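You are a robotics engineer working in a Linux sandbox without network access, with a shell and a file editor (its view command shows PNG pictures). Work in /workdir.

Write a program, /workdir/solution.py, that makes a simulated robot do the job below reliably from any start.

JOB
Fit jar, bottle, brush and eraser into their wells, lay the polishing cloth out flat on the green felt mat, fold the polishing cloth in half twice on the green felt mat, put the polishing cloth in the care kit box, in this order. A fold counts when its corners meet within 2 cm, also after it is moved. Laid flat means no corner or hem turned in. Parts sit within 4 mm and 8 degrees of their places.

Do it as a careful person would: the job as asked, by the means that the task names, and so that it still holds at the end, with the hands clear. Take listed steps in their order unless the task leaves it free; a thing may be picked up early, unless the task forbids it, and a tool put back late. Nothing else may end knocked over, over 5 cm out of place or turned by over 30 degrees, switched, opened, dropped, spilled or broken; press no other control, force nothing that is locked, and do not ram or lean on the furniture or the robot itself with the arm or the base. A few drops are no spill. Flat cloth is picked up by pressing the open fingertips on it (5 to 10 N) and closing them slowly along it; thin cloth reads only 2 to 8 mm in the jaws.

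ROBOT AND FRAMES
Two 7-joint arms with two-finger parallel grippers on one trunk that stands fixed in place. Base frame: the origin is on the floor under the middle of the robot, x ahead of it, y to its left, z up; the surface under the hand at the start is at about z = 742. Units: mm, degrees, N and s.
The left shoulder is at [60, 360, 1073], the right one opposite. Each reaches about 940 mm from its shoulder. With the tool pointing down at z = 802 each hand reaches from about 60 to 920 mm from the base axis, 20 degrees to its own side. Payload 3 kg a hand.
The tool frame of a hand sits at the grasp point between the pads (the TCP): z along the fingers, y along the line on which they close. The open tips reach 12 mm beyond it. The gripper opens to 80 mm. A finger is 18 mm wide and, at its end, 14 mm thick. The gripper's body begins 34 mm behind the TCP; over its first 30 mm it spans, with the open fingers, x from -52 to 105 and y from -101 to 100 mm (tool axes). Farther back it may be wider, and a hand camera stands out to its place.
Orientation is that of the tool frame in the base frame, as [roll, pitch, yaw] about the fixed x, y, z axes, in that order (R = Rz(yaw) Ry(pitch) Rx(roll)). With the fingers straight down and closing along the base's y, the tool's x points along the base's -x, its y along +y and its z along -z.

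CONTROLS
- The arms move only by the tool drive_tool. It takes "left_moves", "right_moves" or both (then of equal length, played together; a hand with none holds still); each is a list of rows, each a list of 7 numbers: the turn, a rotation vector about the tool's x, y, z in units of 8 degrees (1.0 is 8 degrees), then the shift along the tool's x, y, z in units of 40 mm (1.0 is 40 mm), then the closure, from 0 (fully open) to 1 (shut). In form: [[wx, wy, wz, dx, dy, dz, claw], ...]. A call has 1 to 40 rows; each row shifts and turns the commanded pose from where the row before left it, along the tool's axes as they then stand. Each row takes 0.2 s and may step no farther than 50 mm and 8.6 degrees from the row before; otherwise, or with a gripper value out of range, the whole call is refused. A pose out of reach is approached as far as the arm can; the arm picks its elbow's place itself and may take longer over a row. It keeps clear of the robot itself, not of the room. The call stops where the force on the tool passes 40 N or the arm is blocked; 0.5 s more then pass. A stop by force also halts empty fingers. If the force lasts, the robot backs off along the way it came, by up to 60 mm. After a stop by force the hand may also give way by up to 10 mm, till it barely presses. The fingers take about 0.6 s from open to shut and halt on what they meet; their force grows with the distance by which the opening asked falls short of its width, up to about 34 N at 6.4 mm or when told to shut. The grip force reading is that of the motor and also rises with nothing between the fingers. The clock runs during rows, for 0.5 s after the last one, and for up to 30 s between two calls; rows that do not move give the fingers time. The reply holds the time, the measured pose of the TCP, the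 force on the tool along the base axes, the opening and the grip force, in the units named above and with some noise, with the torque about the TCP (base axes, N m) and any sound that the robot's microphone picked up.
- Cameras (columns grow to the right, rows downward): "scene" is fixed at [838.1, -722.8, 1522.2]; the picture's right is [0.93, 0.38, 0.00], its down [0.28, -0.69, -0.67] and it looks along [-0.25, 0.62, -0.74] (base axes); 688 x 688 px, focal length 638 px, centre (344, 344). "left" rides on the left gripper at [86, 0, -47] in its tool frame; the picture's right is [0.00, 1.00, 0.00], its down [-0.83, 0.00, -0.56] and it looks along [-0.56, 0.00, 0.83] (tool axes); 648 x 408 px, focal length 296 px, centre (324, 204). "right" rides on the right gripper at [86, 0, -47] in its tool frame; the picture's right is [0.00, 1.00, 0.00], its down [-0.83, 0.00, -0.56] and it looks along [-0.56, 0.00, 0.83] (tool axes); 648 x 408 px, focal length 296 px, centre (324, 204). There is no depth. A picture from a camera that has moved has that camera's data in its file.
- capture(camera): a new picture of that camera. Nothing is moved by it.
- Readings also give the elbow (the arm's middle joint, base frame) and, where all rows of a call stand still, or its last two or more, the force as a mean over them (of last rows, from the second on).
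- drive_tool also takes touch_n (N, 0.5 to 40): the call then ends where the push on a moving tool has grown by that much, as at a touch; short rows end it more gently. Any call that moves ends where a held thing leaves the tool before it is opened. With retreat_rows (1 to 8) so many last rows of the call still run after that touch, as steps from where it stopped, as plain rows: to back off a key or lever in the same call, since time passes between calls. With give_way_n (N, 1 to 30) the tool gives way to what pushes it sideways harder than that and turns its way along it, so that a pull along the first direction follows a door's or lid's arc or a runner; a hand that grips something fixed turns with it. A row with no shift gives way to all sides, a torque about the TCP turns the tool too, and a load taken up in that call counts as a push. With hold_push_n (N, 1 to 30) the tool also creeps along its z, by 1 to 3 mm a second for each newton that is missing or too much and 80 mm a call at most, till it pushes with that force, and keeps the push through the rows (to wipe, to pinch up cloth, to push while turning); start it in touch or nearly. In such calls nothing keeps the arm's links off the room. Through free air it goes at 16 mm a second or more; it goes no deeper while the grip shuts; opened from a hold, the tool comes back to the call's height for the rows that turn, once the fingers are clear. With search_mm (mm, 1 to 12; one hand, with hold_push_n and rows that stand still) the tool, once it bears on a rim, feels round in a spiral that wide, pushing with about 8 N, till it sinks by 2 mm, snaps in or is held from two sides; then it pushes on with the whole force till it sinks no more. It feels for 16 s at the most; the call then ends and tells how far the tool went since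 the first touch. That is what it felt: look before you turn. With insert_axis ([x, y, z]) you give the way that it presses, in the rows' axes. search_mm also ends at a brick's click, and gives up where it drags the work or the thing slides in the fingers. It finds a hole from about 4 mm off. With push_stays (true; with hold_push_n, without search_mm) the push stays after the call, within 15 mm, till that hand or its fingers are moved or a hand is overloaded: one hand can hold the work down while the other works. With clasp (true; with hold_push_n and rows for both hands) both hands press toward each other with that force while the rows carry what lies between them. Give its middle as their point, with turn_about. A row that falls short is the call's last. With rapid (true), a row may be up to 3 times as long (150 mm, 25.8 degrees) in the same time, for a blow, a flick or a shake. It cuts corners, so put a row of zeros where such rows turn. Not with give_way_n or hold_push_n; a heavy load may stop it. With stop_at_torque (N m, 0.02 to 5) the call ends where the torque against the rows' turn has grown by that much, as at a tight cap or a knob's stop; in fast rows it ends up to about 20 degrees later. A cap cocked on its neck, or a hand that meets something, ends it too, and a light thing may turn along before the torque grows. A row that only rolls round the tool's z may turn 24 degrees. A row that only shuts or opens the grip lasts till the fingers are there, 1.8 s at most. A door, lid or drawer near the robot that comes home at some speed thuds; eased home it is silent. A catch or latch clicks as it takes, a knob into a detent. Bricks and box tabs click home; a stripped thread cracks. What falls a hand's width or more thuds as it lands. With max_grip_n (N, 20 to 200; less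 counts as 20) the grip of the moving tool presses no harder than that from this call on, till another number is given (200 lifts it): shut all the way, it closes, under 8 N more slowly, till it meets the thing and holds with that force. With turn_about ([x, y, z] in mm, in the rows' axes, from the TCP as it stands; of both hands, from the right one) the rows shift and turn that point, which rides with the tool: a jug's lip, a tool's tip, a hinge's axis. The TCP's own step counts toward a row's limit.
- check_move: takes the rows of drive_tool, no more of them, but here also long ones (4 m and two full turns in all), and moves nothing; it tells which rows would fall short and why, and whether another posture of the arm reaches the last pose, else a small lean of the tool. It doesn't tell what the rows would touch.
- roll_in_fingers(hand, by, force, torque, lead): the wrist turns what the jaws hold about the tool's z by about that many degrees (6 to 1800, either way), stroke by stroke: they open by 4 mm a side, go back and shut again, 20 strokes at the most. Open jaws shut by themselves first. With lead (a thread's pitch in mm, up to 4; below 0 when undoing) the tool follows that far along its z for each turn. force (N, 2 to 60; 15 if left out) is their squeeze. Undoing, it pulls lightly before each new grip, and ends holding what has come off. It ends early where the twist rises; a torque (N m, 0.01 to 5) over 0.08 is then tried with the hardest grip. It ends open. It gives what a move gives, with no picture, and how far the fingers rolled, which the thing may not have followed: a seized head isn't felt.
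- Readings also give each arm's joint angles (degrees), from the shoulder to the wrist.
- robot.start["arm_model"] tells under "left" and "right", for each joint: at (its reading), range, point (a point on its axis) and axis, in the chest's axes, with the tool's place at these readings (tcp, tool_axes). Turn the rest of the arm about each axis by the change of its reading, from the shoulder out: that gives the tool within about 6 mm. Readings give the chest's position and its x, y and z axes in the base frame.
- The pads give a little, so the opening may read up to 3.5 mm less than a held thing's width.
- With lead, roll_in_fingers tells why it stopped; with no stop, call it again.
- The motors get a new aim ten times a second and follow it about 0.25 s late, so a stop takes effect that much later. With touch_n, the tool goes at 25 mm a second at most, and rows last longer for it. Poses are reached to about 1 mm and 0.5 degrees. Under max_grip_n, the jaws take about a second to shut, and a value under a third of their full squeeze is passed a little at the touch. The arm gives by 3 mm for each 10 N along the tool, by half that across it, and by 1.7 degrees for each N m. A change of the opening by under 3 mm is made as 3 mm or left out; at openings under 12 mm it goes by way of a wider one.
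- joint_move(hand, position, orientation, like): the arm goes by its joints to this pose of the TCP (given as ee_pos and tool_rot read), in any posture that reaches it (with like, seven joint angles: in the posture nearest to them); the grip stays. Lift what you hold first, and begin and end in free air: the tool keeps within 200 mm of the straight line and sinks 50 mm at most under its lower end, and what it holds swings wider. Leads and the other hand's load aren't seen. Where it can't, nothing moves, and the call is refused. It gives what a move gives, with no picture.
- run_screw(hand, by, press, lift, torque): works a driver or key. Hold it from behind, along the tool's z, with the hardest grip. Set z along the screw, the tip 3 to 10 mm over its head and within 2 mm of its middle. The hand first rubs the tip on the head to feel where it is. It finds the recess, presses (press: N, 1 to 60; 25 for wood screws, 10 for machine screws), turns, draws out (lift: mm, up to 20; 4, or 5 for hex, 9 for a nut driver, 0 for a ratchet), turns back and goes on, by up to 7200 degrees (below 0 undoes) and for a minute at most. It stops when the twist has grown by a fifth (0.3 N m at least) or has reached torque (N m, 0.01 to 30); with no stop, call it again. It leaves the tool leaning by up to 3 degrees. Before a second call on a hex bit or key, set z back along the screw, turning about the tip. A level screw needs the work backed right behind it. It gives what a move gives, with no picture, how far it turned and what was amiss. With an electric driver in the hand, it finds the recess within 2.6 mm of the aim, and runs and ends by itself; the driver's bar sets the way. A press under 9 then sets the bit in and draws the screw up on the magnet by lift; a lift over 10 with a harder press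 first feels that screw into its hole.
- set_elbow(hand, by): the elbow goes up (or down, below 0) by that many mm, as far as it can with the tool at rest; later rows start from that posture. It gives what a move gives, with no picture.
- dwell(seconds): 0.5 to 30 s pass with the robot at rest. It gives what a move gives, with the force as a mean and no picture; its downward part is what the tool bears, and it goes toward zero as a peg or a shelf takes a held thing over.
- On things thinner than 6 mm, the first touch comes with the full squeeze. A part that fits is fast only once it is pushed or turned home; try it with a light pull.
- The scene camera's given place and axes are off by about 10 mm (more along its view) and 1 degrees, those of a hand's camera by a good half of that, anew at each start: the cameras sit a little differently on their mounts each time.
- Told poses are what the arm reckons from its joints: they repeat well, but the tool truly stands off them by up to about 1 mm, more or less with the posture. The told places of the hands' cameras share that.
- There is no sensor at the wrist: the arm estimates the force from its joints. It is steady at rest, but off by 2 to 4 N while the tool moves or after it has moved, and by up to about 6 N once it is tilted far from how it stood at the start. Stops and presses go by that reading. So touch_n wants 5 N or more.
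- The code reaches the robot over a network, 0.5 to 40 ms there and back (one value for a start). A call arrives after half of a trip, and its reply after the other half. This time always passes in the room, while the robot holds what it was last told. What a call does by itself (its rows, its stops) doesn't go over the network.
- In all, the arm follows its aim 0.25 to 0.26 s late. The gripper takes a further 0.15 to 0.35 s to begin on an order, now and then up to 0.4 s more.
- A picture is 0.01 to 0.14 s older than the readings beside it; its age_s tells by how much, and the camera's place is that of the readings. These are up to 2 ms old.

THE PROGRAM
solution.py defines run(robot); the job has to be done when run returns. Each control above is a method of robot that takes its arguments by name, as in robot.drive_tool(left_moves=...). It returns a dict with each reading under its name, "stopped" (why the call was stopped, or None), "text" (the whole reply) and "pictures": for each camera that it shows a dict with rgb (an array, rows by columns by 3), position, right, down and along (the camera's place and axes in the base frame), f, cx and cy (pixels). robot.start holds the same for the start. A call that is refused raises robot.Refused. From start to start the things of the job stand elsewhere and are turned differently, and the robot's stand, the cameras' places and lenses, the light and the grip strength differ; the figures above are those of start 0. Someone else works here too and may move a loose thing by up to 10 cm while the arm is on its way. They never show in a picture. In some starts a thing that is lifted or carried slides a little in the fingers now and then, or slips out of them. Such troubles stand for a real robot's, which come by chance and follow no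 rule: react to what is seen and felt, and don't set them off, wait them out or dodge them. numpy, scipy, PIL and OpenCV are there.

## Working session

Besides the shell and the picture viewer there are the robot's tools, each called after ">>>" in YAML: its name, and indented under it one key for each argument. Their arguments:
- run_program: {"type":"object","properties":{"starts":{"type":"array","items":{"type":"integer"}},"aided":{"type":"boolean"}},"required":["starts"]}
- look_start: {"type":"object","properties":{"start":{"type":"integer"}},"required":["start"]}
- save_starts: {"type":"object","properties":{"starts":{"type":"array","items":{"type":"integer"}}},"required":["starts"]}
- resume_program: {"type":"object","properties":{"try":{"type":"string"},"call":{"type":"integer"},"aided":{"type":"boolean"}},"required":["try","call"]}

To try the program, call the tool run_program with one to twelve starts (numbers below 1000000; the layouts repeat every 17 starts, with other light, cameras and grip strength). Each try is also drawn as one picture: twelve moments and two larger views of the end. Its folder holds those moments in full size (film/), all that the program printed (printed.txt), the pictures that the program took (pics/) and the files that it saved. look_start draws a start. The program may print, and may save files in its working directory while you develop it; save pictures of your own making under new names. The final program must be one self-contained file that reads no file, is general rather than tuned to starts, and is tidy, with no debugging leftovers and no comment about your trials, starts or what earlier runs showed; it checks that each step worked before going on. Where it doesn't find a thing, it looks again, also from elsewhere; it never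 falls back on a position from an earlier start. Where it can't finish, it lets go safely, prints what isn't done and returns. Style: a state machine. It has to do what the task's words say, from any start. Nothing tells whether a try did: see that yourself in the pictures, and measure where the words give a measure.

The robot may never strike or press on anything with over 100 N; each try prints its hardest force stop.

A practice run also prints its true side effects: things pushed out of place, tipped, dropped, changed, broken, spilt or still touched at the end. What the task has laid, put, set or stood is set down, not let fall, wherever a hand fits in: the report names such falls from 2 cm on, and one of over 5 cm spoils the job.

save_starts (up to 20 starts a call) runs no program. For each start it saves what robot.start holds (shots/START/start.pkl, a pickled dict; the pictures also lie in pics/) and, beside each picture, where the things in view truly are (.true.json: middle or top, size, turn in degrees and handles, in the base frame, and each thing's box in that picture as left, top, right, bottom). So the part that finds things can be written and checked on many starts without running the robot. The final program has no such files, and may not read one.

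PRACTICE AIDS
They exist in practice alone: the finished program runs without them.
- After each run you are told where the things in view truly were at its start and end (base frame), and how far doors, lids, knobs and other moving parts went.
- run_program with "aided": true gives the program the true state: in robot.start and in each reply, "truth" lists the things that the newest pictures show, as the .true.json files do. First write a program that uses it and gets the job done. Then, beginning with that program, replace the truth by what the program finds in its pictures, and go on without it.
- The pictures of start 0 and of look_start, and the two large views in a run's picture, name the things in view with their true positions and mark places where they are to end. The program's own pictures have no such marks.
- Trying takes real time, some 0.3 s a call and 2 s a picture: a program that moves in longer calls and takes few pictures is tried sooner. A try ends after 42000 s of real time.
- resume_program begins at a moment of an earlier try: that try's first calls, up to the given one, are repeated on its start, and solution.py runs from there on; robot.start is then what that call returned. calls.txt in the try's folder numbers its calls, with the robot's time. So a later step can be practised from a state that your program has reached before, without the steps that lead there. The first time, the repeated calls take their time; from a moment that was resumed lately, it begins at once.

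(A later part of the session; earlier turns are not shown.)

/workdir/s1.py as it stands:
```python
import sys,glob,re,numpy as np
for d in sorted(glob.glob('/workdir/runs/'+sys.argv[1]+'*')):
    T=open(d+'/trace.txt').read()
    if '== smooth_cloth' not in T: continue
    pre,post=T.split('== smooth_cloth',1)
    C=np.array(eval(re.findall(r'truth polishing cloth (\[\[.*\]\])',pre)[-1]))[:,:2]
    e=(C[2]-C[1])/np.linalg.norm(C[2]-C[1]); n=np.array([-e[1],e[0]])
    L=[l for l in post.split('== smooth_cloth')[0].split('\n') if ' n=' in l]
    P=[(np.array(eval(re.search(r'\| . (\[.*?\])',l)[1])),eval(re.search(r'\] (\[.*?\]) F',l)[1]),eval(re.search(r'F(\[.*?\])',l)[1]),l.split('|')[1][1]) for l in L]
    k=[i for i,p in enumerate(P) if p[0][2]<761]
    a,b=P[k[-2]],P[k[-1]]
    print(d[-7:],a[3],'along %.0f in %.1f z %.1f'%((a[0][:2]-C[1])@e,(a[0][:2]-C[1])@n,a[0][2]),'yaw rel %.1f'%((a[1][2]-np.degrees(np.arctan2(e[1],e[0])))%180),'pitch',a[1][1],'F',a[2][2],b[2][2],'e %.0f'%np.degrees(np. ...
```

```bash
cd /workdir; cat m_job.py; cat sp.py; ls runs | tail -50
```

```text
# ---------------------------------------------------------------------------
# The job
# ---------------------------------------------------------------------------

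OTHER = {"left": "right", "right": "left"}
SURE = 0.55
PART_GRIP_N = 30


class GiveUp(Exception):
    """The job can't go on."""


@dataclass
class Hold:
    """A part in a hand: grip is the tool's frame in the part's, goal is where the part is going."""
    hand: str
    part: Part
    grip: Frame
    goal: Frame
    into_well: bool
    may_lean: bool = False
    release: np.ndarray = None
    first_look: Frame = None
    misses: int = 0


class Workplace:
    """The robot with what it knows about the table."""

    def __init__(self, robot):
        self.robot = robot
        self.arms = Arms(robot)
        self.cameras = {hand: Camera() for hand in HANDS}
        self.mat = self.box = None
        self.places = {}
        self.hints = {}
        self.seated = []

    def view(self, hand, picture):
        return View(self.cameras[hand], picture, Frame.of_tool(self.arms.pose(hand)), self.arms.opening(hand))

    def look(self, hand):
        return self.view(hand, self.robot.capture(camera=hand)["pictures"][hand])

    def bring(self, hand, pose, gap=FULL_OPENING, height=TRAVEL_Z):
        """Moves one empty hand to pose, with the other one out of its way."""
        other = OTHER[hand]
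        if np.linalg.norm(self.arms.aim[other][:3] - PARK[other][:3]) > 10:
            self.arms.travel({other: PARK[other]}, {other: FULL_OPENING})
        self.arms.travel({hand: pose}, {hand: gap}, height)

    def look_at(self, target, height=1000, turn=0, pitches=STEEP):
        """A picture of target by the hand nearer to it, turned so far from pointing straight at it."""
        hand = "right" if target[1] < 40 else "left"
        yaw = bearing(target[:2] - SHOULDERS[hand][:2]) / 2 + (turn if hand == "right" else -turn)
        self.bring(hand, look_pose(hand, target[:2], height, yaw, pitches))
        return self.look(hand)

    def obstacles(self, but=None):
        return box_obstacles(self.box) + [Obstacle.of_part(part, place) for part, place in self.places.items()
                                          if part != but]

    def floor(self, points):
        """The points moved down or up onto whatever level lies under them."""
        local = self.box.inverse()(points)
        inside = np.all(np.abs(local[:, :2]) < np.array(BOX_SIZE) / 2, axis=1)
        level = np.where(local[:, 0] > TRAY_CENTRE[0] + TRAY_SIZE[0] / 2, INSERT_TOP, TRAY_FLOOR)
        return np.c_[points[:, :2], np.where(inside, level, MAT_Z)]

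    def spots(self, part, points):
        """Those of the points, brought onto the floor, where no other part stands."""
        spots = self.floor(points)
        for other, place in self.places.items():
            if other != part:
                spots = spots[Obstacle.of_part(other, place).beside(spots) > 4]
        return spots

    def spot_part(self, part, views, points):
        """Looks for a part standing over one of the points and notes its place. Returns whether it was found."""
        score, place = find_part(part, views, self.spots(part, points))
        if score < 0.35:
            return False
        model = fit_part(part, views, place, (5, 5, 0), 8 * UP)
        if score > SURE or model.support > 0.7:
            self.places[part] = model.place
        return part in self.places

    def doubt(self, part):
        """Forgets a part's place, but for where to look first."""
        self.hints[part] = self.places.pop(part)(part.middle)

    def unscreened(self, view):
        return view.behind(*[place(corners(part)) for part, place in self.places.items()])

    def check_box(self, view):
        """Fits the box anew, after a search if it is not where it was."""
        view = self.unscreened(view)
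        for start in (lambda: self.box, lambda: find_box([view], self.mat)[1]):
            model = Model(start() or self.box, box_outline(self.seated), (5, 5, 0, 0, 0, 1), darker_inside=True)
            fit([model], [view], (5, 2, 1))
            if model.support > 0.8:
                self.box = model.place
                self.places.update({part: part.seat(self.box) for part in self.seated})
                return

    def sits_in_well(self, part, views):
        seat = part.seat(self.box)
        model = Model(seat, part_outline(part, INSERT_TOP - WELL_FLOOR), (1, 1, 6, 0, 0, 0))
        views = [view.behind(*[place(corners(other)) for other, place in self.places.items() if other != part])
                 for view in views]
        fit([model], views, (5, 2, 1))
        coloured = part_probes(part).agreement(views, seat.origin[None], seat.axes)[0] > 0.1
        return coloured and model.support > 0.65 and np.abs(model.place.origin - seat.origin).max() < 3

    def check_seat(self, part, views):
        """Notes the part as seated if the pictures show it down in its well. Returns whether they do."""
        if self.sits_in_well(part, views):
            self.hints.pop(part, None)
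            self.places[part] = part.seat(self.box)
            self.seated.append(part)
        return part in self.seated


class PartStates(Workplace):
    """The states that bring the parts into their wells. Each returns the next state."""

    hold = None

    @property
    def part(self):
        return next((part for part in PARTS if part not in self.seated), None)

    def survey(self):
        """Finds mat, box and parts, and learns from them how the hand cameras sit."""
        views = {hand: [] for hand in HANDS}

        def look_from(**targets):
            self.arms.travel({hand: look_pose(hand, *target) for hand, target in targets.items()},
                             dict.fromkeys(HANDS, FULL_OPENING))
            for hand in HANDS:
                views[hand].append(self.look(hand))

        look_from(left=((590, 200), 1030, 0), right=((590, -220), 1030, 0))
        look_from(left=((760, 200), 1030, 0), right=((760, -220), 1030, 0))
        for hand in HANDS:
            self.cameras[hand].balance(views[hand])
        score, self.mat = find_mat(views["left"] + views["right"])
        if score < SURE:
            return self.survey
        mat = Model(self.mat, mat_outline, (60, 60, 0, 0, 0, 5), darker_inside=True)
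        fit([mat], views["left"] + views["right"], (30, 15, 8))
        score, self.box = find_box(views["right"], mat.place)
        if score < SURE:
            return self.survey
        wells, far_end = self.box((90, 0, 0))[:2], mat.place((-40, 290, 0))[:2]
        look_from(left=(far_end, 960, -90), right=(wells, 900, 0))
        look_from(left=(far_end, 930, -20), right=(wells, 890, 80))
        look_from(left=(far_end, 960, 50), right=(wells, 900, 155))
        everything = views["left"] + views["right"]
        fit([mat], everything, (30, 20, 12, 6), self.cameras.values())
        box = Model(find_box(views["right"], mat.place)[1], box_outline(()), (15, 15, 0, 0, 0, 5), darker_inside=True)
        fit([mat, box], everything, (6, 4, 2, 1, 1), self.cameras.values())
        if min(mat.support, box.support) < 0.75:
            return self.survey
        self.mat, self.box = mat.place, box.place
        for part in PARTS:
            self.spot_part(part, views["left"][:3] + views["right"][:2], self.mat(part_area()))
        return self.choose_part

    def choose_part(self):
        if self.part is None:
            return self.study_cloth
        if self.hints:
            return self.inspect_part
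        return self.take_part if len(self.places) == len(PARTS) else self.search_part

    def search_part(self):
        """Looks from one place after another for a part whose place is not known."""
        part = next(part for part in PARTS if part not in self.places)
        area, best = self.mat(part_area()), (0.4, None)
        for offset, turn in (((-60, -80), 0), ((-60, 160), 0), ((-40, -300), 0), ((80, -80), 70), ((80, 160), 70),
                             ((-200, 0), 0), ((40, -300), 90), ((-60, 330), 0)):
            view = self.look_at(self.mat((*offset, 0)), 1020, turn)
            if self.spot_part(part, [view], area):
                return self.choose_part
            best = max(best, find_any_way(part, [view], self.spots(part, area[::3])), key=lambda found: found[0])
            if best[0] > 0.8:
                break
        if best[1] is None:
            raise GiveUp(f"the {part.name} was not found")
        self.hints[part] = best[1](part.middle)
        return self.inspect_part

    def inspect_part(self):
        """Looks from three sides at the place where a part should be, and finds how it stands or lies."""
        part, hint = self.hints.popitem()
        views = [self.look_at(hint, 910, turn, SLANTING) for turn in (-50, 20, 100)]
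        if np.linalg.norm(hint - self.box.origin) < 220:
            self.check_box(views[1].behind(hint + lattice(*[(-30, 30)] * 3)))
        if part is not self.part or not self.check_seat(part, views):
            merit, place = find_any_way(part, [self.unscreened(view) for view in views], self.spots(part, around(hint, 130, 6)))
            if merit > SURE:
                self.places[part] = place
        return self.choose_part

    def free_places(self, part, near):
        """Places on the mat or in the tray where a part can be stood, the roomiest and nearest first."""
        spots = self.mat(lattice(np.arange(-130, 0, 25), np.arange(-130, 150, 25), (0,)))
        spots = spots[spots[:, 1] < 40]
        room = np.min([obstacle.beside(spots) for obstacle in self.obstacles(but=part)], axis=0)
        spots = np.vstack([spots, self.box((*TRAY_CENTRE, TRAY_FLOOR - MAT_Z))])
        order = np.argsort(-np.minimum([*room, 95], 110) + np.linalg.norm(spots - near, axis=1) / 20)
        return [Frame.upright(*spots[k], self.mat.yaw + yaw) for k in order[:3] for yaw in (90 * (part is ERASER), 45, 135)]

    def plan_transfer(self, part):
        """The hand, grasp and goal for a part: its well if the right hand can do that, else a free place."""
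        place, obstacles, seat = self.places[part], self.obstacles(but=part), part.seat(self.box)
        fallen = place.tilt > UPRIGHT
        options = [("right", seat)] * (not fallen) + list(product(HANDS[::-1], self.free_places(part, place.origin)))
        for hand, goal in options:
            transfer = best_transfer(hand, part, place, goal, obstacles)
            if transfer:
                grasp, side, grip = transfer
                return Hold(hand, part, grip, goal, goal is seat, fallen), grasp, side
        raise GiveUp(f"no hand can take the {part.name}")

    def take_part(self):
        part, arms = self.part, self.arms
        hold, grasp, side = self.plan_transfer(part)
        hand = hold.hand
        self.bring(hand, at_height(grasp, TRAVEL_Z), open_gap(part, hold.grip))
        views = [self.look(hand)]
        if not self.still_there(part, views[0]):
            return self.choose_part
        arms.go(hand, at_height(grasp, max(grasp[2] + 35, Obstacle.of_part(part, side).top + 20)), step=30)
        views.append(self.look(hand))
        model = fit_part(part, views, side, *((vec(2, 2, 2), 1) if hold.may_lean else ((5, 5, 0), 5 * UP)))
        self.doubt(part)
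        if model.support < 0.55:
            return self.choose_part
        grasp = (model.place @ hold.grip).as_pose(grasp[3])
        arms.go(hand, raised(grasp, 25), step=25, rest=0)
        if arms.go(hand, grasp, step=5, touch_n=10):
            return self.choose_part
        arms.home_in(hand, grasp, tolerance=0.8, tries=3)
        arms.set_gap({hand: 0}, max_grip_n=PART_GRIP_N)
        miss = model.place.inverse()(arms.pose(hand)[:3]) - hold.grip.origin
        closing = hold.grip.axes[:, 1]
        hold.grip = Frame(hold.grip.origin + miss - closing * (miss @ closing), hold.grip.axes)
        self.hold = hold
        if not self.holding():
            return self.let_go
        if part.round:
            hold.first_look = self.in_hand(self.look(hand), hold.grip.inverse(), [(0, 0)], 2)
        return self.carry_part

    def still_there(self, part, view):
        """Checks the loose parts in a close picture; False if the part to take or a neighbour has been moved."""
        for other, place in list(self.places.items()):
            if other in self.seated or (other != part and not view.lookup(view.clear, view.project(place(corners(other)))).all()):
                continue
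            model = Model(place, part_outline(other), (3, 3, 0, 0, 0, 0))
            fit([model], [view], (4, 2))
            if model.support < 0.6 and part_probes(other).agreement([view], place.origin[None], place.axes)[0] < 0.3:
                self.doubt(other)
        return not self.hints

    def holding(self):
        return -6 < self.arms.opening(self.hold.hand) - self.hold.part.span(self.hold.grip) < 4

    def in_hand(self, view, start, slides, slack):
        """The held part's frame in the tool's: the best fit from start on, with each of some slides (ahead, up)."""
        closing = self.hold.grip.axes[:, 1]
        freedom = (*(0.4 + slack * (1 - np.abs(closing))), *(slack * np.abs(closing)))
        models = [Model(view.tool @ start.nudged(vec(*(ahead * np.cross(closing, UP) + up * UP), 0, 0, 0)),
                        part_outline(self.hold.part), freedom) for ahead, up in slides]
        for model in models:
            fit([model], [view], (4, 2, 1))
        best = max(enumerate(models), key=lambda pair: pair[1].support - 0.01 * pair[0])[1]
        return view.tool.inverse() @ best.place

    def slid_grip(self, view):
        """The grip as it is now, judged by how the part has shifted in the picture since it was taken."""
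        hold = self.hold
        now = self.in_hand(view, hold.first_look, [(0, 0), (0, -6), (7, -4), (-7, -4), (0, -12)], 5)
        return hold.grip @ hold.first_look @ now.inverse()

    def carry_part(self):
        hold, arms = self.hold, self.arms
        start, obstacles = arms.aim[hold.hand], self.obstacles()
        _, hold.release = best_release(hold.hand, hold.part, hold.grip, hold.goal, obstacles, start[3], hold.may_lean)
        hover = raised(hold.release, 15 + (INSERT_TOP - WELL_FLOOR) * hold.into_well)
        cargo = hold.grip.inverse()(np.vstack([band.vertices[::5] for band in LOOKS[hold.part]]))
        arms.go(hold.hand, *low_route(hold.hand, start, hover, cargo, obstacles), hover, step=35)
        if not self.holding():
            return self.let_go
        return self.insert_part if hold.into_well else self.stand_part

    def insert_part(self):
        """Lowers the part into its well; where it meets the rim, it comes again a little to one side."""
        hold, arms = self.hold, self.arms
        hand, view = hold.hand, self.look(hold.hand)
        self.check_box(view.behind((view.tool @ hold.grip.inverse())(corners(hold.part))))
        seat = hold.part.seat(self.box)
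        if np.linalg.norm(seat.origin - hold.goal.origin) > 5:
            hold.goal = seat
            return self.carry_part
        seat = seat @ hold.goal.inverse() @ Frame.of_tool(hold.release) @ hold.grip.inverse()
        grip = self.slid_grip(view) if hold.part.round else hold.grip
        slide = (hold.grip @ grip.inverse())(hold.part.middle) - hold.part.middle
        sunk_grip = Frame(hold.grip.origin - slide[2] * UP, hold.grip.axes)
        if hold.misses >= 6 or np.linalg.norm(slide) > 11:
            hold.grip, hold.goal, hold.into_well = sunk_grip, self.free_places(hold.part, seat.origin)[0], False
            return self.carry_part
        if (np.linalg.norm(slide[:2]) < 2) != (hold.misses == 1):
            grip = sunk_grip
        offset = heading(135 * hold.misses) * min(0.4 * hold.misses + 0.5, 2.2) * (hold.misses > hold.part.round)
        release = (seat @ grip).as_pose(hold.release[3]) + vec(*offset, 0, 0, 0, 0)
        depth = INSERT_TOP - WELL_FLOOR
        arms.go(hand, raised(release, depth + 5), step=8)
        arms.home_in(hand, raised(release, depth + 5), grip.inverse().origin)
        entry = arms.aim[hand]
        if not arms.go(hand, raised(entry, -10), step=2.5, rest=0, touch_n=6):
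            arms.go(hand, raised(entry, -depth - 9), step=3, rest=0, touch_n=7)
        if not self.holding() or arms.pose(hand)[2] < release[2] + depth / 2:
            return self.let_go
        hold.misses += 1
        arms.go(hand, raised(release, depth + 8), step=8)
        return self.insert_part if self.holding() else self.let_go

    def stand_part(self):
        hold = self.hold
        self.arms.go(hold.hand, raised(hold.release, -6), step=3, rest=0, touch_n=6)
        return self.let_go

    def let_go(self):
        """Opens the fingers, lifts them clear, and sees whether the part sits in its well."""
        hold, arms, self.hold = self.hold, self.arms, None
        hand, part = hold.hand, hold.part
        pose = arms.aim[hand]
        self.hints[part] = (Frame.of_tool(pose) @ hold.grip.inverse())(part.middle)
        if arms.opening(hand) > 15:
            arms.set_gap({hand: min(FULL_OPENING, arms.opening(hand) + (8 if hold.into_well else 20))})
        arms.go(hand, at_height(pose, max(pose[2], TRAVEL_Z)), step=25)
        if hold.into_well:
            view = self.look(hand)
            self.check_box(view.behind(part.seat(self.box)(corners(part))))
            self.check_seat(part, [view])
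        return self.choose_part


def part_area():
    return lattice(np.arange(-300, 240, 5), np.arange(-450, 450, 5), (0,))
# python3 sp.py RUNS: corner offsets after each fold, with the pinch's facts
import sys,glob,re,numpy as np
def D(C): return [round(float(np.linalg.norm(C[i]-C[j]))) for i,j in((0,3),(1,2),(0,1),(2,3),(0,2),(1,3))]
for run in sys.argv[1:]:
  for d in sorted(glob.glob('/workdir/runs/'+run+'*'),key=lambda d:int(d.split('start')[-1])):
    st=''; cur=None; before=None; tries=0; out=[]; o=''
    for l in open(d+'/trace.txt'):
        if l.startswith('=='): st=l.split()[1]; tries+=st=='fold_twice'
        m=re.match(r'\s+truth polishing cloth (\[\[.*\]\])(.*)',l)
        if m: cur=np.array(eval(m[1]),float)
        if l.startswith('   @ shut') and st=='fold_twice': o=l[l.find(' o ')+3:].split(']')[0]+']'; sh=cur
        if '> cloth share' in l:
            if st=='fold_twice' and max(D(cur))>200: before=cur
            elif before is not None:
                r=lambda C,i,j:'%3d,%3d'%tuple((C[i]-C[j])[:2])
                if not out: out.append('n%d %s strip T-B near %s far %s | packet 3-0 %s 2-1 %s 1-0 %s |'%(tries,o,r(before,3,0),r(before,2,1),r(cur,3,0),r(cur,2,1),r(cur,1,0)))
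                out.append('%s %d/%d'%(st[:5],max(D(cur)[:4]),max(D(cur))))
    print(d.split('/')[-1][4:],*[l[8:] for l in open(d+'/printed.txt').read().split('\n') if l.startswith('VARIANT')],*out)
074_start94
074_start95
074_start96
075_start86
076_start86
077_start86
078_start86
079_start100
079_start101
079_start102
079_start103
079_start104
079_start105
079_start106
079_start107
079_start108
079_start97
079_start98
079_start99
080_start109
080_start110
080_start111
080_start112
080_start113
080_start114
080_start115
080_start116
080_start117
080_start118
080_start119
080_start120
081_start121
081_start122
081_start123
081_start124
081_start125
081_start126
081_start127
081_start128
081_start129
081_start130
081_start131
081_start132
082_start129
083_start129
084_start129
086_start133
086_start134
086_start135
086_start136
```

```bash
cd /workdir; ls -la old_cloth* x*.py s1.py s2.py; grep -n "def " old_cloth1.txt old_cloth2.txt old_cloth3.txt | cut -c1-150; ls runs | awk -F_ '{print $1}' | uniq -c | awk '{printf "%s:%s ",$2,$1}'
```

```text
-rw-r--r-- 1 agent agent 11009 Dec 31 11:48 old_cloth1.txt
-rw-r--r-- 1 agent agent 14660 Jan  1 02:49 old_cloth2.txt
-rw-r--r-- 1 agent agent 17414 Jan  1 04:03 old_cloth3.txt
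-rw-r--r-- 1 agent agent 15758 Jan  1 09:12 old_cloth4.txt
-rw-r--r-- 1 agent agent 12317 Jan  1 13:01 old_cloth5.txt
-rw-r--r-- 1 agent agent  1036 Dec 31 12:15 s1.py
-rw-r--r-- 1 agent agent  1456 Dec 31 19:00 s2.py
-rw-r--r-- 1 agent agent  2976 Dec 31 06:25 x1.py
-rw-r--r-- 1 agent agent  2709 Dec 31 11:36 x2.py
-rw-r--r-- 1 agent agent  3328 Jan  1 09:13 x3.py
-rw-r--r-- 1 agent agent   434 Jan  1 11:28 x4.py
-rw-r--r-- 1 agent agent  1730 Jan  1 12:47 x5.py
old_cloth1.txt:40:    def home(self):
old_cloth1.txt:44:    def see_cloth(self, level=MAT_Z + 2):
old_cloth1.txt:57:    def cloth_stayed(self, hand, slack):
old_cloth1.txt:60:    def plan_slide(self, start, end):
old_cloth1.txt:74:    def slide_cloth(self, start, end, slack=20):
old_cloth1.txt:91:    def study_cloth(self):
old_cloth1.txt:97:    def smooth_cloth(self):
old_cloth1.txt:116:    def pinch(self, poses, fold):
old_cloth1.txt:136:    def fold(self, fold):
old_cloth1.txt:154:        def waypoints(rows):
old_cloth1.txt:168:    def fold_once(self):
old_cloth1.txt:173:    def turn_strip(self):
old_cloth1.txt:181:    def fold_twice(self):
old_cloth1.txt:187:    def turn_packet(self):
old_cloth1.txt:194:    def stow_cloth(self):
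old_cloth1.txt:199:        def at(way, z, lean=0):
old_cloth1.txt:212:        def over_tray(way, z):
old_cloth1.txt:222:    def check_all(self):
old_cloth2.txt:37:def touching(pose):
old_cloth2.txt:48:    def home(self):
old_cloth2.txt:53:    def box_side(self):
old_cloth2.txt:56:    def see_cloth(self, level=MAT_Z + 2):
old_cloth2.txt:69:    def cloth_stayed(self, hand, slack):
old_cloth2.txt:72:    def bear_down(self, poses, force):
old_cloth2.txt:79:    def plan_slide(self, start, end):
old_cloth2.txt:94:    def slide_cloth(self, start, end):
old_cloth2.txt:109:    def work_fingers(self, poses_at, goal):
old_cloth2.txt:122:    def pinch(self, poses, force):
old_cloth2.txt:131:    def unpinch(self, poses, force):
old_cloth2.txt:137:    def shut_on_cloth(self, hands):
old_cloth2.txt:143:    def fold(self, fold, left, right):
old_cloth2.txt:150:        def follow(rows, **options):
old_cloth2.txt:155:        def holding():
old_cloth2.txt:191:    def study_cloth(self):
old_cloth2.txt:201:    def smooth_cloth(self):
old_cloth2.txt:214:    def free_corner(self):
old_cloth2.txt:233:    def centre_cloth(self):
old_cloth2.txt:242:    def fold_once(self):
old_cloth2.txt:249:    def turn_strip(self):
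old_cloth2.txt:254:    def fold_twice(self):
old_cloth2.txt:264:    def turn_packet(self):
old_cloth2.txt:270:    def stow_cloth(self):
old_cloth2.txt:275:        def at(way, z, lean=4):
old_cloth2.txt:293:        def over_tray(way, z):
old_cloth2.txt:305:    def check_all(self):
old_cloth3.txt:35:def touching(pose):
old_cloth3.txt:46:    def home(self):
old_cloth3.txt:51:    def mat_edge(self):
old_cloth3.txt:55:    def box_side(self):
old_cloth3.txt:58:    def see_cloth(self, level=MAT_Z + 2):
old_cloth3.txt:71:    def cloth_stayed(self, hand, slack):
old_cloth3.txt:74:    def bear_down(self, poses, force):
old_cloth3.txt:81:    def plan_slide(self, start, end):
old_cloth3.txt:96:    def slide_cloth(self, start, end):
old_cloth3.txt:111:    def work_fingers(self, poses_at, goal):
old_cloth3.txt:124:    def pinch(self, poses, force):
old_cloth3.txt:133:    def clamp(self, poses_at, gap, force):
old_cloth3.txt:137:        def pressed(opening):
old_cloth3.txt:148:    def unpinch(self, poses, force):
old_cloth3.txt:154:    def shut_on_cloth(self, hands):
old_cloth3.txt:160:    def fold(self, fold, left, right):
old_cloth3.txt:167:        def follow(rows, **options):
old_cloth3.txt:172:        def holding():
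old_cloth3.txt:200:    def study_cloth(self):
old_cloth3.txt:210:    def smooth_cloth(self):
old_cloth3.txt:223:    def free_corner(self):
old_cloth3.txt:242:    def centre_cloth(self):
old_cloth3.txt:251:    def fold_once(self):
old_cloth3.txt:258:    def turn_strip(self):
old_cloth3.txt:263:    def line_up_strip(self):
old_cloth3.txt:272:    def fold_twice(self):
old_cloth3.txt:280:        def at(way, z, lean):
old_cloth3.txt:284:        def follow(*rows, **options):
old_cloth3.txt:287:        def open_by(gap):
old_cloth3.txt:322:    def turn_packet(self):
old_cloth3.txt:328:    def stow_cloth(self):
old_cloth3.txt:333:        def at(way, z, lean):
old_cloth3.txt:336:        def open_by(gap):
old_cloth3.txt:345:        def over_tray(way, z):
old_cloth3.txt:357:    def check_all(self):
002:1 003:1 004:1 005:1 006:1 007:1 008:1 009:1 010:1 011:1 012:1 013:1 014:1 015:1 016:1 017:1 018:1 019:1 020:1 021:1 022:1 023:1 024:1 025:1 026:1 027:1 028:1 029:1 030:1 031:1 032:1 033:1 034:1 035:1 036:1 037:1 038:1 039:1 040:1 041:1 042:1 043:1 044:1 045:1 046:1 047:1 048:1 049:1 050:1 051:1 052:4 053:1 054:6 056:12 057:6 058:1 059:1 060:1 061:1 062:1 063:1 064:1 065:1 066:1 067:1 068:12 069:12 070:12 071:1 072:1 073:12 074:12 075:1 076:1 077:1 078:1 079:12 080:12 081:12 082:1 083:1 084:1 086:4 
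```

```bash
cd /workdir; for d in runs/0[0-7]*; do if [ -f $d/printed.txt ]; then echo "$(basename $d) $(head -c 330 $d/printed.txt | tr '\n' ' ' | sed 's/survey\|take_part\|inspect_part\|smooth_cloth\|centre_cloth//g' | tr -s ' ' | cut -c1-130)"; fi; done | awk '{k=substr($1,1,3); if(c[k]++<1) print}'
```

```text
002_start0 /workdir/runs/002_start0 ['.link', 'solution.py', 'printed.txt', 'pics'] ['Refused', 'start'] t=2.0 real 2.7 n=7 None ('right', [7
003_start0 /workdir/runs/003_start0 ['.link', 'solution.py', 'printed.txt', 'pics'] ['Refused', 'start'] t=2.0 real 3.9 n=7 None ('right', [7
004_start0 t=1.9 real 3.9 n=7 None ('right', [715.1, -269.9, 937.4], [179.9, -9.8, -179.9], [-1.5, 0.6, 0.2], 80.0) [] snap right 0 -10 real 
005_start2 t=1.6 real 2.4 n=5 None ('right', [600.2, -100.0, 900.1], [-179.8, -0.3, -160.0], [1.7, -0.1, 0.7], 79.9) [] raw 1 {} 2.3 None [59
006_start10 jar [ 737. -102. 779. 20.8614964 0. 0. ] 63.58667463189181 [ 757. -254. 783. 0. 0. 0.] 83.42831451200186 miss 0.4834927103121493 j
007_start10 0 #1 ([[623, 332, 744], [550, 220, 743], [834, 187, 743], [899, 280, 749]], 774.0, 0.39, {}) pinch {'left': (3.6, np.float64(757.8
008_start10 0 #1 ([[623, 332, 744], [550, 220, 743], [834, 187, 743], [899, 280, 749]], 774.0, 0.39, {}) pinch {'left': (0.0, 756.2)} up1 #9 (
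009_start10 0 #1 ([[623, 332, 744], [550, 220, 743], [834, 187, 743], [899, 280, 749]], 774.0, 0.39, {}) t #4 ([[623, 332, 744], [550, 220, 74
010_start10 0 #1 ([[623, 332, 744], [550, 220, 743], [834, 187, 743], [899, 280, 749]], 774.0, 0.39, {}) pinch {'left': (3.2, 755.9)} up1 #9 (
011_start10 0 #1 ([[623, 332, 744], [550, 220, 743], [834, 187, 743], [899, 280, 749]], 774.0, 0.39, {}) pinch {'left': (0.0, 756.8)} 
012_start10 0 #1 ([[623, 332, 744], [550, 220, 743], [834, 187, 743], [899, 280, 749]], 774.0, 0.39, {}) pressed #7 ([[623, 332, 744], [550, 2
013_start10 0 #1 ([[532, 133, 744], [547, -67, 743], [797, 55, 743], [825, 132, 748]], 776.0, 0.59, {}) slid #8 ([[535, 208, 744], [543, -58, 
014_start10 0 #1 ([[535, 374, 744], [526, 75, 743], [815, 74, 743], [828, 378, 746]], 759.0, 0.97, {}) centred #9 ([[533, 153, 744], [525, -14
015_start10 0 #1 ([[690, 158, 743], [688, -147, 745], [692, -142, 746], [692, 164, 745]], 763.0, 0.51, {}) pinch {'right': (2.0, 756.3)} pinch
016_start10 0 #1 ([[690, 158, 743], [688, -147, 745], [692, -142, 746], [692, 164, 745]], 763.0, 0.51, {}) 60 #6 ([[691, 151, 743], [690, -136
017_start10 0 #1 ([[690, 158, 743], [688, -147, 745], [692, -142, 746], [692, 164, 745]], 763.0, 0.51, {}) gather 2.8 [ 6.363e+02 -9.170e+01 7
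018_start10 0 #1 ([[690, 158, 743], [688, -147, 745], [692, -142, 746], [692, 164, 745]], 763.0, 0.51, {}) F3 #5 ([[690, 158, 743], [688, -147
019_start10 hang #2 ([[701, 31, 750], [661, 1, 743], [682, -4, 747], [703, 41, 748]], 897.0, 0.13, {}) half #5 ([[696, 23, 743], [661, 2, 743]
020_start10 0 #1 ([[690, 158, 743], [688, -147, 745], [692, -142, 746], [692, 164, 745]], 763.0, 0.51, {}) near #3 ([[690, 158, 743], [688, -1
021_start10 0 #1 ([[690, 158, 743], [688, -147, 745], [692, -142, 746], [692, 164, 745]], 763.0, 0.51, {}) over #4 ([[690, 158, 743], [688, -1
022_start10 0 #1 ([[690, 158, 743], [688, -147, 745], [692, -142, 746], [692, 164, 745]], 763.0, 0.51, {}) 45 #6 ([[600, 161, 743], [807, -60,
023_start10 0 #1 ([[533, 75, 743], [837, 62, 745], [832, 66, 746], [527, 77, 745]], 763.0, 0.51, {}) gather {'left': (3.6, 37.5, [687.9, 36.9,
024_start10 0 #1 ([[533, 75, 743], [837, 62, 745], [832, 66, 746], [527, 77, 745]], 763.0, 0.51, {}) 60 #5 ([[545, 74, 743], [829, 60, 744], [
025_start10 0 #1 ([[533, 75, 743], [837, 62, 745], [832, 66, 746], [527, 77, 745]], 763.0, 0.51, {}) nearly #8 ([[533, 75, 743], [837, 62, 745
026_start10 0 #1 ([[533, 75, 743], [837, 62, 745], [832, 66, 746], [527, 77, 745]], 763.0, 0.51, {}) nearly #9 ([[568, 68, 753], [832, 59, 745
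027_start10 0 #1 ([[533, 75, 743], [837, 62, 745], [832, 66, 746], [527, 77, 745]], 763.0, 0.51, {}) nearly #8 ([[528, 72, 743], [834, 63, 745
028_start10 0 #1 ([[533, 75, 743], [837, 62, 745], [832, 66, 746], [527, 77, 745]], 763.0, 0.51, {}) scoop {'left': (3.4, 42.7, [541.0, 50.7, 
029_start10 /workdir/runs/029_start10 0 #1 ([[533, 75, 743], [837, 62, 745], [832, 66, 746], [527, 77, 745]], 763.0, 0.51, {}) pinched #5 ([[5
030_start10 hang #2 ([[759, 65, 775], [771, 40, 743], [783, 74, 780], [754, 65, 775]], 928.0, 0.11, {}) down #6 ([[692, 66, 745], [735, 40, 74
031_start10 0 #1 ([[533, 75, 743], [837, 62, 745], [832, 66, 746], [527, 77, 745]], 763.0, 0.51, {}) {'left': array([679.22771544, 44.09892288
032_start10 0 #1 ([[533, 75, 743], [837, 62, 745], [832, 66, 746], [527, 77, 745]], 763.0, 0.51, {}) gather {'right': (4.4, 6.5, [677.4, -53.3
033_start10 up #2 ([[533, 39, 743], [830, 27, 745], [823, 27, 746], [531, 34, 747]], 811.0, 0.44, {}) 60 #9 ([[544, 47, 743], [823, 29, 745], 
034_start10 down #2 ([[693, 56, 743], [697, 49, 746], [696, 51, 746], [655, 57, 743]], 798.0, 0.22, {}) fold2 #9 ([[693, 55, 743], [701, 48, 7
035_start10 0 #1 ([[533, 75, 743], [837, 62, 745], [832, 66, 746], [527, 77, 745]], 763.0, 0.51, {}) 56 #8 ([[549, 77, 743], [828, 63, 745], [
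036_start10 0 #1 ([[533, 75, 743], [837, 62, 745], [832, 66, 746], [527, 77, 745]], 763.0, 0.51, {}) right #9 ([[534, 55, 743], [831, 43, 745]
037_start10 0 #1 ([[533, 75, 743], [837, 62, 745], [832, 66, 746], [527, 77, 745]], 763.0, 0.51, {}) right #9 ([[533, 69, 743], [837, 55, 747]
038_start10 0 #1 ([[533, 75, 743], [837, 62, 745], [832, 66, 746], [527, 77, 745]], 763.0, 0.51, {}) 36 #7 ([[542, 74, 743], [828, 64, 745], [
039_start10 0 #1 ([[533, 75, 743], [837, 62, 745], [832, 66, 746], [527, 77, 745]], 763.0, 0.51, {}) 36 #7 ([[543, 80, 743], [829, 68, 745], [
040_start10 left12 #2 ([[551, 78, 743], [818, 68, 745], [813, 69, 746], [548, 76, 746]], 764.0, 0.46, {}) 12.4 5.4 [ 1.4 -1. 18.3] None left8 
041_start10 0 #1 ([[533, 75, 743], [837, 62, 745], [832, 66, 746], [527, 77, 745]], 763.0, 0.51, {}) s1 #6 ([[546, 75, 743], [824, 67, 745], [
042_start10 0 #1 ([[533, 75, 743], [837, 62, 745], [832, 66, 746], [527, 77, 745]], 763.0, 0.51, {}) s1 #6 ([[543, 75, 743], [828, 63, 745], [
043_start10 0 #1 ([[533, 75, 743], [837, 62, 745], [832, 66, 746], [527, 77, 745]], 763.0, 0.51, {}) s1 #7 ([[546, 76, 743], [825, 65, 745], [
044_start10 0 #1 ([[533, 75, 743], [837, 62, 745], [832, 66, 746], [527, 77, 745]], 763.0, 0.51, {}) s1 #8 ([[544, 73, 743], [827, 64, 745], [
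045_start10 down #2 ([[689, 82, 745], [700, 74, 748], [699, 74, 750], [682, 81, 743]], 789.0, 0.26, {}) open #5 ([[690, 81, 745], [701, 73, 74
046_start10 jerk #2 ([[644, 83, 745], [655, 75, 748], [653, 75, 750], [638, 82, 743]], 790.0, 0.25, {}) [13.9, 2.8, 18.0, 6.4, 13.0, 19.1] out
047_start10 0 #1 ([[690, 81, 745], [701, 73, 748], [698, 74, 749], [683, 80, 743]], 761.0, 0.27, {}) tipped #5 ([[690, 81, 745], [697, 72, 749
048_start10 hang #4 ([[672, 71, 786], [679, 72, 786], [675, 82, 802], [662, 60, 790]], 991.0, 0.11, {}) over #7 ([[648, -213, 796], [648, -208
049_start10 0 #1 ([[690, 81, 745], [701, 73, 748], [698, 74, 749], [683, 80, 743]], 761.0, 0.27, {}) straddle #5 ([[690, 81, 745], [701, 73, 7
050_start10 turned #7 ([[538, 31, 745], [547, 42, 748], [545, 37, 749], [539, 24, 743]], 761.0, 0.26, {}) [14.5, 5.5, 15.5, 7.3, 10.0, 20.3] s
051_start10 hang #2 ([[701, -255, 780], [711, -260, 780], [714, -262, 792], [683, -247, 785]], 939.0, 0.08, {}) [11.2, 12.5, 35.1, 20.3, 19.0,
052_start1 jar left open 49.3 49.3 None rel (array([-0.3, 0.1, 12.7]), 0) (array([-0.8, -0.4, 13.5]), 0) miss 0.40 left 0.1 [ 4. 0.1 -0.4] (a
053_start2 [ 8.465e+02 -2.094e+02 9.574e+02 1.000e-01 -0.000e+00 0.000e+00] [116.2, 325.8, 1392.9] right_ee_pos: [846.5, -209.4, 957.4] right
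054_start0  choose_part carry_part stand_part choose_part carry_part insert_part check_seat choose_part carry_part insert_part check_seat cho
056_start18  choose_part search_part choose_part carry_part stand_part let_go choose_part choose_part carry_part stand_part let_go choose_part
057_start11  choose_part carry_part let_go choose_part choose_part carry_part stand_part let_go choose_part choose_part carry_part insert_part
058_start21 study_cloth study_cloth study_cloth study_cloth study_cloth study_cloth study_cloth study_cloth study_cloth study_cloth study_clot
059_start21 fold_twice width 153.02042347346972 -0.936122241356685 over [[519, 75, 743], [825, 61, 744], [826, 65, 745], [519, 76, 746]] [306,
060_start21 fold_twice width 152.029602380589 -1.1306909512379804 ridge [[539, 77, 743], [807, 66, 744], [808, 71, 745], [539, 78, 746]] [268,
061_start21 fold_twice width 153.52035695633333 -0.9330735232184679 ridge [[538, 77, 743], [807, 67, 744], [807, 71, 745], [537, 79, 746]] [26
062_start21 fold_twice width 152.52950534240907 -1.126984725477925 20 125 [669.8 62.1 901.7 -90.1 20.3 0. ] [669.7 -62.3 900.1 90. 20.1 -0.1] 
063_start21 fold_twice width 153.0130713370593 -0.7489217828238282 [673.5 71.5] [671.5 -81.5] pressed [[522, 72, 743], [826, 54, 744], [828, 4
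064_start21 fold_twice width 152.52950534240907 -1.126984725477925 [673.5 72. ] [670.5 -80.5] pressed [[521, 76, 743], [825, 61, 744], [825, 6
065_start21 fold_twice width 153.00735276449953 -0.5617053325665466 [673.5 72. ] [672. -81.] pressed [[520, 75, 743], [825, 61, 744], [825, 66
066_start21 fold_twice width 153.0294089382822 -1.123302714075436 [673.5 72. ] [670.5 -81. ] gathered [[539, 75, 743], [809, 65, 744], [808, 7
067_start21 fold_twice width 153.00735276449953 -0.5617053325665466 [673.5 72. ] [672. -81.] gathered [[542, 77, 743], [812, 65, 744], [811, 7
068_start37  choose_part carry_part insert_part let_go choose_part carry_part insert_part let_go choose_part carry_part insert_part let_go cho
069_start49 VARIANT 18 24 42 0 choose_part carry_part insert_part insert_part let_go choose_part carry_part insert_part let_go choose_part car
070_start61 VARIANT 15 42 57 fold_once fold_twice stow_cloth check_all 
071_start65 Traceback (most recent call last): File "<frozen runpy>", line 203, in _run_module_as_main File "<frozen runpy>", line 88, in _run
072_start65  
073_start73 VARIANT 15 lay 1 iron first fold_once fold_twice stow_cloth check_all 
074_start85 VARIANT f1lean 1 f2 0 tap -9 aside 25 stand_part fold_once fold_twice stow_cloth check_all 
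075_start86 exp strip ([[521, 97, 743], [824, 91, 744], [819, 93, 745], [514, 103, 744]], None, 0.51, 762.0) pressed ([[521, 97, 743], [824, 9
076_start86 exp strip D 38 F 10 (22, 28) [[521, 97, 743], [824, 91, 744], [819, 93, 745], [514, 103, 744]] gathered [[534, 97, 746], [814, 90,
077_start86 exp strip [[659, 219, 743], [667, -84, 744], [669, -79, 745], [665, 227, 743]] 762.0 MAX 311 share 0.520 gathered [[646, 237, 743]
078_start86 exp strip [[521, 97, 743], [824, 91, 744], [819, 93, 745], [514, 103, 744]] 762.0 MAX 310 share 0.532 L 312.7499000799201 gathered
079_start100 VARIANT HEM 44 DEPTH 48 fold_once line_up_strip fold_twice line_up_strip fold_twice line_up_strip line_up_strip fold_twice stow_cl
```

```bash
cd /workdir; for r in 026 027 028 029 036 037 038; do echo "=== $r"; cut -c1-170 runs/${r}_start10/printed.txt | head -14; done; tail -42 runs/028_start10/solution.py
```

```text
=== 026
0 #1 ([[533, 75, 743], [837, 62, 745], [832, 66, 746], [527, 77, 745]], 763.0, 0.51, {})
nearly #9 ([[568, 68, 753], [832, 59, 745], [827, 63, 745], [566, 74, 750]], 767.0, 0.46, {})
nearly #10 ([[568, 68, 753], [832, 59, 745], [827, 63, 745], [566, 74, 750]], 767.0, 0.46, {})
scoop {'left': (4.6, 42.8, [569.9, 52.2, 758.6, -92.3, 20.1, 4.9]), 'right': (3.2, 42.7, [566.0, -49.2, 758.7, 87.9, 20.2, -4.8])}
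pinched #12 ([[570, 67, 754], [833, 59, 745], [827, 63, 745], [569, 73, 751]], 767.0, 0.46, {})
800 #16 ([[586, 67, 793], [834, 60, 745], [828, 63, 745], [585, 73, 791]], 808.0, 0.44, {})
up #18 ([[673, 64, 849], [831, 62, 745], [825, 65, 745], [672, 70, 847]], 863.0, 0.31, {})
down #22 ([[782, 60, 770], [830, 62, 745], [825, 65, 746], [781, 65, 767]], 784.0, 0.25, {})
fold2 #28 ([[789, 70, 772], [830, 63, 745], [825, 65, 745], [766, 65, 768]], 779.0, 0.25, {})
[49.6, 5.4, 63.3, 23.9, 45.3, 68.0]
=== 027
0 #1 ([[533, 75, 743], [837, 62, 745], [832, 66, 746], [527, 77, 745]], 763.0, 0.51, {})
nearly #8 ([[528, 72, 743], [834, 63, 745], [830, 67, 746], [525, 74, 745]], 763.0, 0.51, {})
nearly #9 ([[528, 72, 743], [834, 63, 745], [830, 67, 746], [525, 74, 745]], 763.0, 0.51, {})
scoop {'left': (4.0, 41.5, [547.5, 52.8, 759.2, -92.5, 19.5, 2.6]), 'right': (2.8, 43.2, [542.8, -47.3, 759.1, 88.2, 19.9, -2.7])}
pinched #11 ([[548, 68, 754], [820, 58, 745], [814, 61, 745], [547, 73, 749]], 766.0, 0.47, {})
800 #15 ([[559, 68, 790], [819, 58, 745], [813, 62, 745], [558, 73, 784]], 802.0, 0.45, {})
up #17 ([[659, 63, 840], [817, 60, 745], [811, 63, 745], [658, 69, 834]], 851.0, 0.32, {})
down #21 ([[764, 60, 760], [826, 57, 745], [820, 61, 746], [763, 65, 754]], 777.0, 0.23, {})
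open #27 ([[749, 60, 767], [826, 58, 743], [820, 61, 744], [823, 65, 761]], 773.0, 0.26, {})
fold2 #32 ([[744, 61, 766], [826, 58, 743], [820, 61, 744], [823, 65, 761]], 774.0, 0.26, {})
[85.2, 6.8, 17.7, 79.3, 79.1, 19.5]
=== 028
0 #1 ([[533, 75, 743], [837, 62, 745], [832, 66, 746], [527, 77, 745]], 763.0, 0.51, {})
scoop {'left': (3.4, 42.7, [541.0, 50.7, 761.9, -92.8, 19.9, 3.6]), 'right': (2.8, 42.9, [535.8, -44.7, 764.5, 88.2, 20.2, -3.5])}
pinched #9 ([[538, 75, 742], [831, 58, 745], [825, 61, 745], [549, 69, 747]], 764.0, 0.49, {})
up #14 ([[608, 9, 747], [831, 58, 745], [825, 61, 745], [665, 65, 813]], 829.0, 0.35, {})
down #18 ([[746, 50, 781], [854, 58, 745], [849, 61, 745], [782, 59, 750]], 781.0, 0.3, {})
open #24 ([[727, 41, 766], [855, 58, 745], [850, 61, 745], [813, 44, 766]], 771.0, 0.3, {})
fold2 #29 ([[752, 54, 787], [855, 58, 745], [850, 61, 745], [812, 47, 765]], 787.0, 0.3, {})
[111.3, 5.8, 45.2, 64.3, 106.9, 48.7]
=== 029
/workdir/runs/029_start10
0 #1 ([[533, 75, 743], [837, 62, 745], [832, 66, 746], [527, 77, 745]], 763.0, 0.51, {})
pinched #5 ([[571, 77, 743], [810, 67, 746], [795, 76, 745], [568, 79, 745]], 781.0, 0.39, {})
800 #9 ([[583, 80, 743], [802, 64, 747], [781, 75, 744], [580, 83, 745]], 817.0, 0.38, {})
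3.6 3.2
=== 036
0 #1 ([[533, 75, 743], [837, 62, 745], [832, 66, 746], [527, 77, 745]], 763.0, 0.51, {})
right #9 ([[534, 55, 743], [831, 43, 745], [826, 46, 745], [530, 52, 746]], 769.0, 0.47, {})
60 #15 ([[545, 62, 743], [823, 51, 745], [818, 53, 745], [545, 62, 747]], 770.0, 0.45, {})
40 #17 ([[557, 70, 743], [812, 59, 745], [807, 60, 745], [558, 70, 748]], 777.0, 0.42, {})
20 #22 ([[555, 72, 743], [811, 61, 745], [800, 67, 745], [565, 77, 745]], 782.0, 0.42, {})
4.2 7.6
pinched #24 ([[556, 71, 743], [808, 64, 747], [790, 75, 744], [572, 79, 744]], 783.0, 0.42, {})
800 #27 ([[563, 67, 743], [799, 65, 747], [779, 77, 744], [577, 76, 744]], 824.0, 0.38, {})
hang #29 ([[776, 61, 759], [791, 55, 761], [781, 65, 777], [760, 70, 775]], 928.0, 0.11, {})
=== 037
0 #1 ([[533, 75, 743], [837, 62, 745], [832, 66, 746], [527, 77, 745]], 763.0, 0.51, {})
right #9 ([[533, 69, 743], [837, 55, 747], [821, 53, 745], [539, 64, 746]], 769.0, 0.49, {})
36 #17 ([[545, 79, 743], [829, 64, 747], [814, 61, 745], [555, 75, 746]], 776.0, 0.47, {})
16 #19 ([[556, 86, 743], [818, 73, 747], [803, 69, 745], [567, 82, 746]], 782.0, 0.45, {})
5.6 2.0
pinched #21 ([[563, 89, 743], [814, 72, 747], [799, 68, 745], [578, 86, 745]], 782.0, 0.43, {})
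800 #23 ([[565, 84, 743], [797, 75, 748], [776, 73, 745], [581, 82, 745]], 823.0, 0.39, {})
hang #25 ([[761, 67, 766], [769, 68, 766], [780, 60, 791], [749, 69, 785]], 938.0, 0.1, {})
4.6 2.0
=== 038
0 #1 ([[533, 75, 743], [837, 62, 745], [832, 66, 746], [527, 77, 745]], 763.0, 0.51, {})
36 #7 ([[542, 74, 743], [828, 64, 745], [824, 67, 745], [537, 76, 745]], 764.0, 0.47, {})
16 #13 ([[551, 78, 743], [819, 68, 745], [813, 69, 746], [547, 75, 747]], 765.0, 0.46, {})
3.0 2.0
pinched #15 ([[556, 81, 743], [815, 69, 747], [795, 79, 744], [552, 77, 745]], 765.0, 0.44, {})
800 #17 ([[562, 79, 743], [800, 81, 747], [765, 94, 743], [558, 75, 746]], 803.0, 0.42, {})
hang #19 ([[759, 50, 767], [789, 79, 772], [767, 89, 815], [737, 51, 770]], 918.0, 0.16, {})
2.8 2.0
exec(open('/workdir/dev.py').read())
def run(robot):
    r=Spy(robot); a=Arms(r)
    try:
        C=r.cloth('0')[:,:2]
        L=(C[0]+C[3])/2; R=(C[1]+C[2])/2; u=unit(L-R); d=vec(-u[1],u[0]); yaw=bearing(u)-90; n=np.linalg.norm(L-R); u=-u
        P={'left':vec(*(L+d*20),0,yaw-180,20,0),'right':vec(*(L+d*125),0,yaw,20,0)}
        I=30
        scoop(a,r,P,u,I); r.cloth('pinched'); r.snap('left'); r.snap('right')
        if min(a.opening(h) for h in HANDS)<.5: return
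        Q={h:vec(*a.pose(h)[:3],*P[h][3:]) for h in HANDS}
        def route(*pts): return {h:[vec(*(Q[h][:2]+u*(s-I)),z,*P[h][3:]) for s,z in pts] for h in HANDS}
        def both(*pts,**k): a.move(route(*pts),**k)
        both((I+15,795),step=20); sync(a,*HANDS)
        both((100,830),(155,835),step=20,rest=0); r.cloth('up'); r.snap('left'); r.snap('right')
        both((200,810),(n-I-35,775),(n-I-15,767),(n-I,767),step=15,rest=1); r.cloth('down'); r.snap('left'); r.snap('right')
        a.set_gap({h:16 for h in HANDS},rows=1); r.snap('left')
        a.play(route(*[(n-I+s,767+s/8) for s in (5,10,15,20)]),{h:[28,40,50,60] for h in HANDS}); r.cloth('open','left'); r.snap('right')
        both((n-I+20,820),step=20)
        a.move({'left':[vec(500,400,950,-45,0,0)],'right':[vec(680,-80,900,80,10,0)]},gaps={'left':80,'right':80})
        a.go('right',vec(700,0,950,0,-20,0),gap=80); print(spread(r.cloth('fold2','right'))); r.snap('scene')
    finally: r.save()
```

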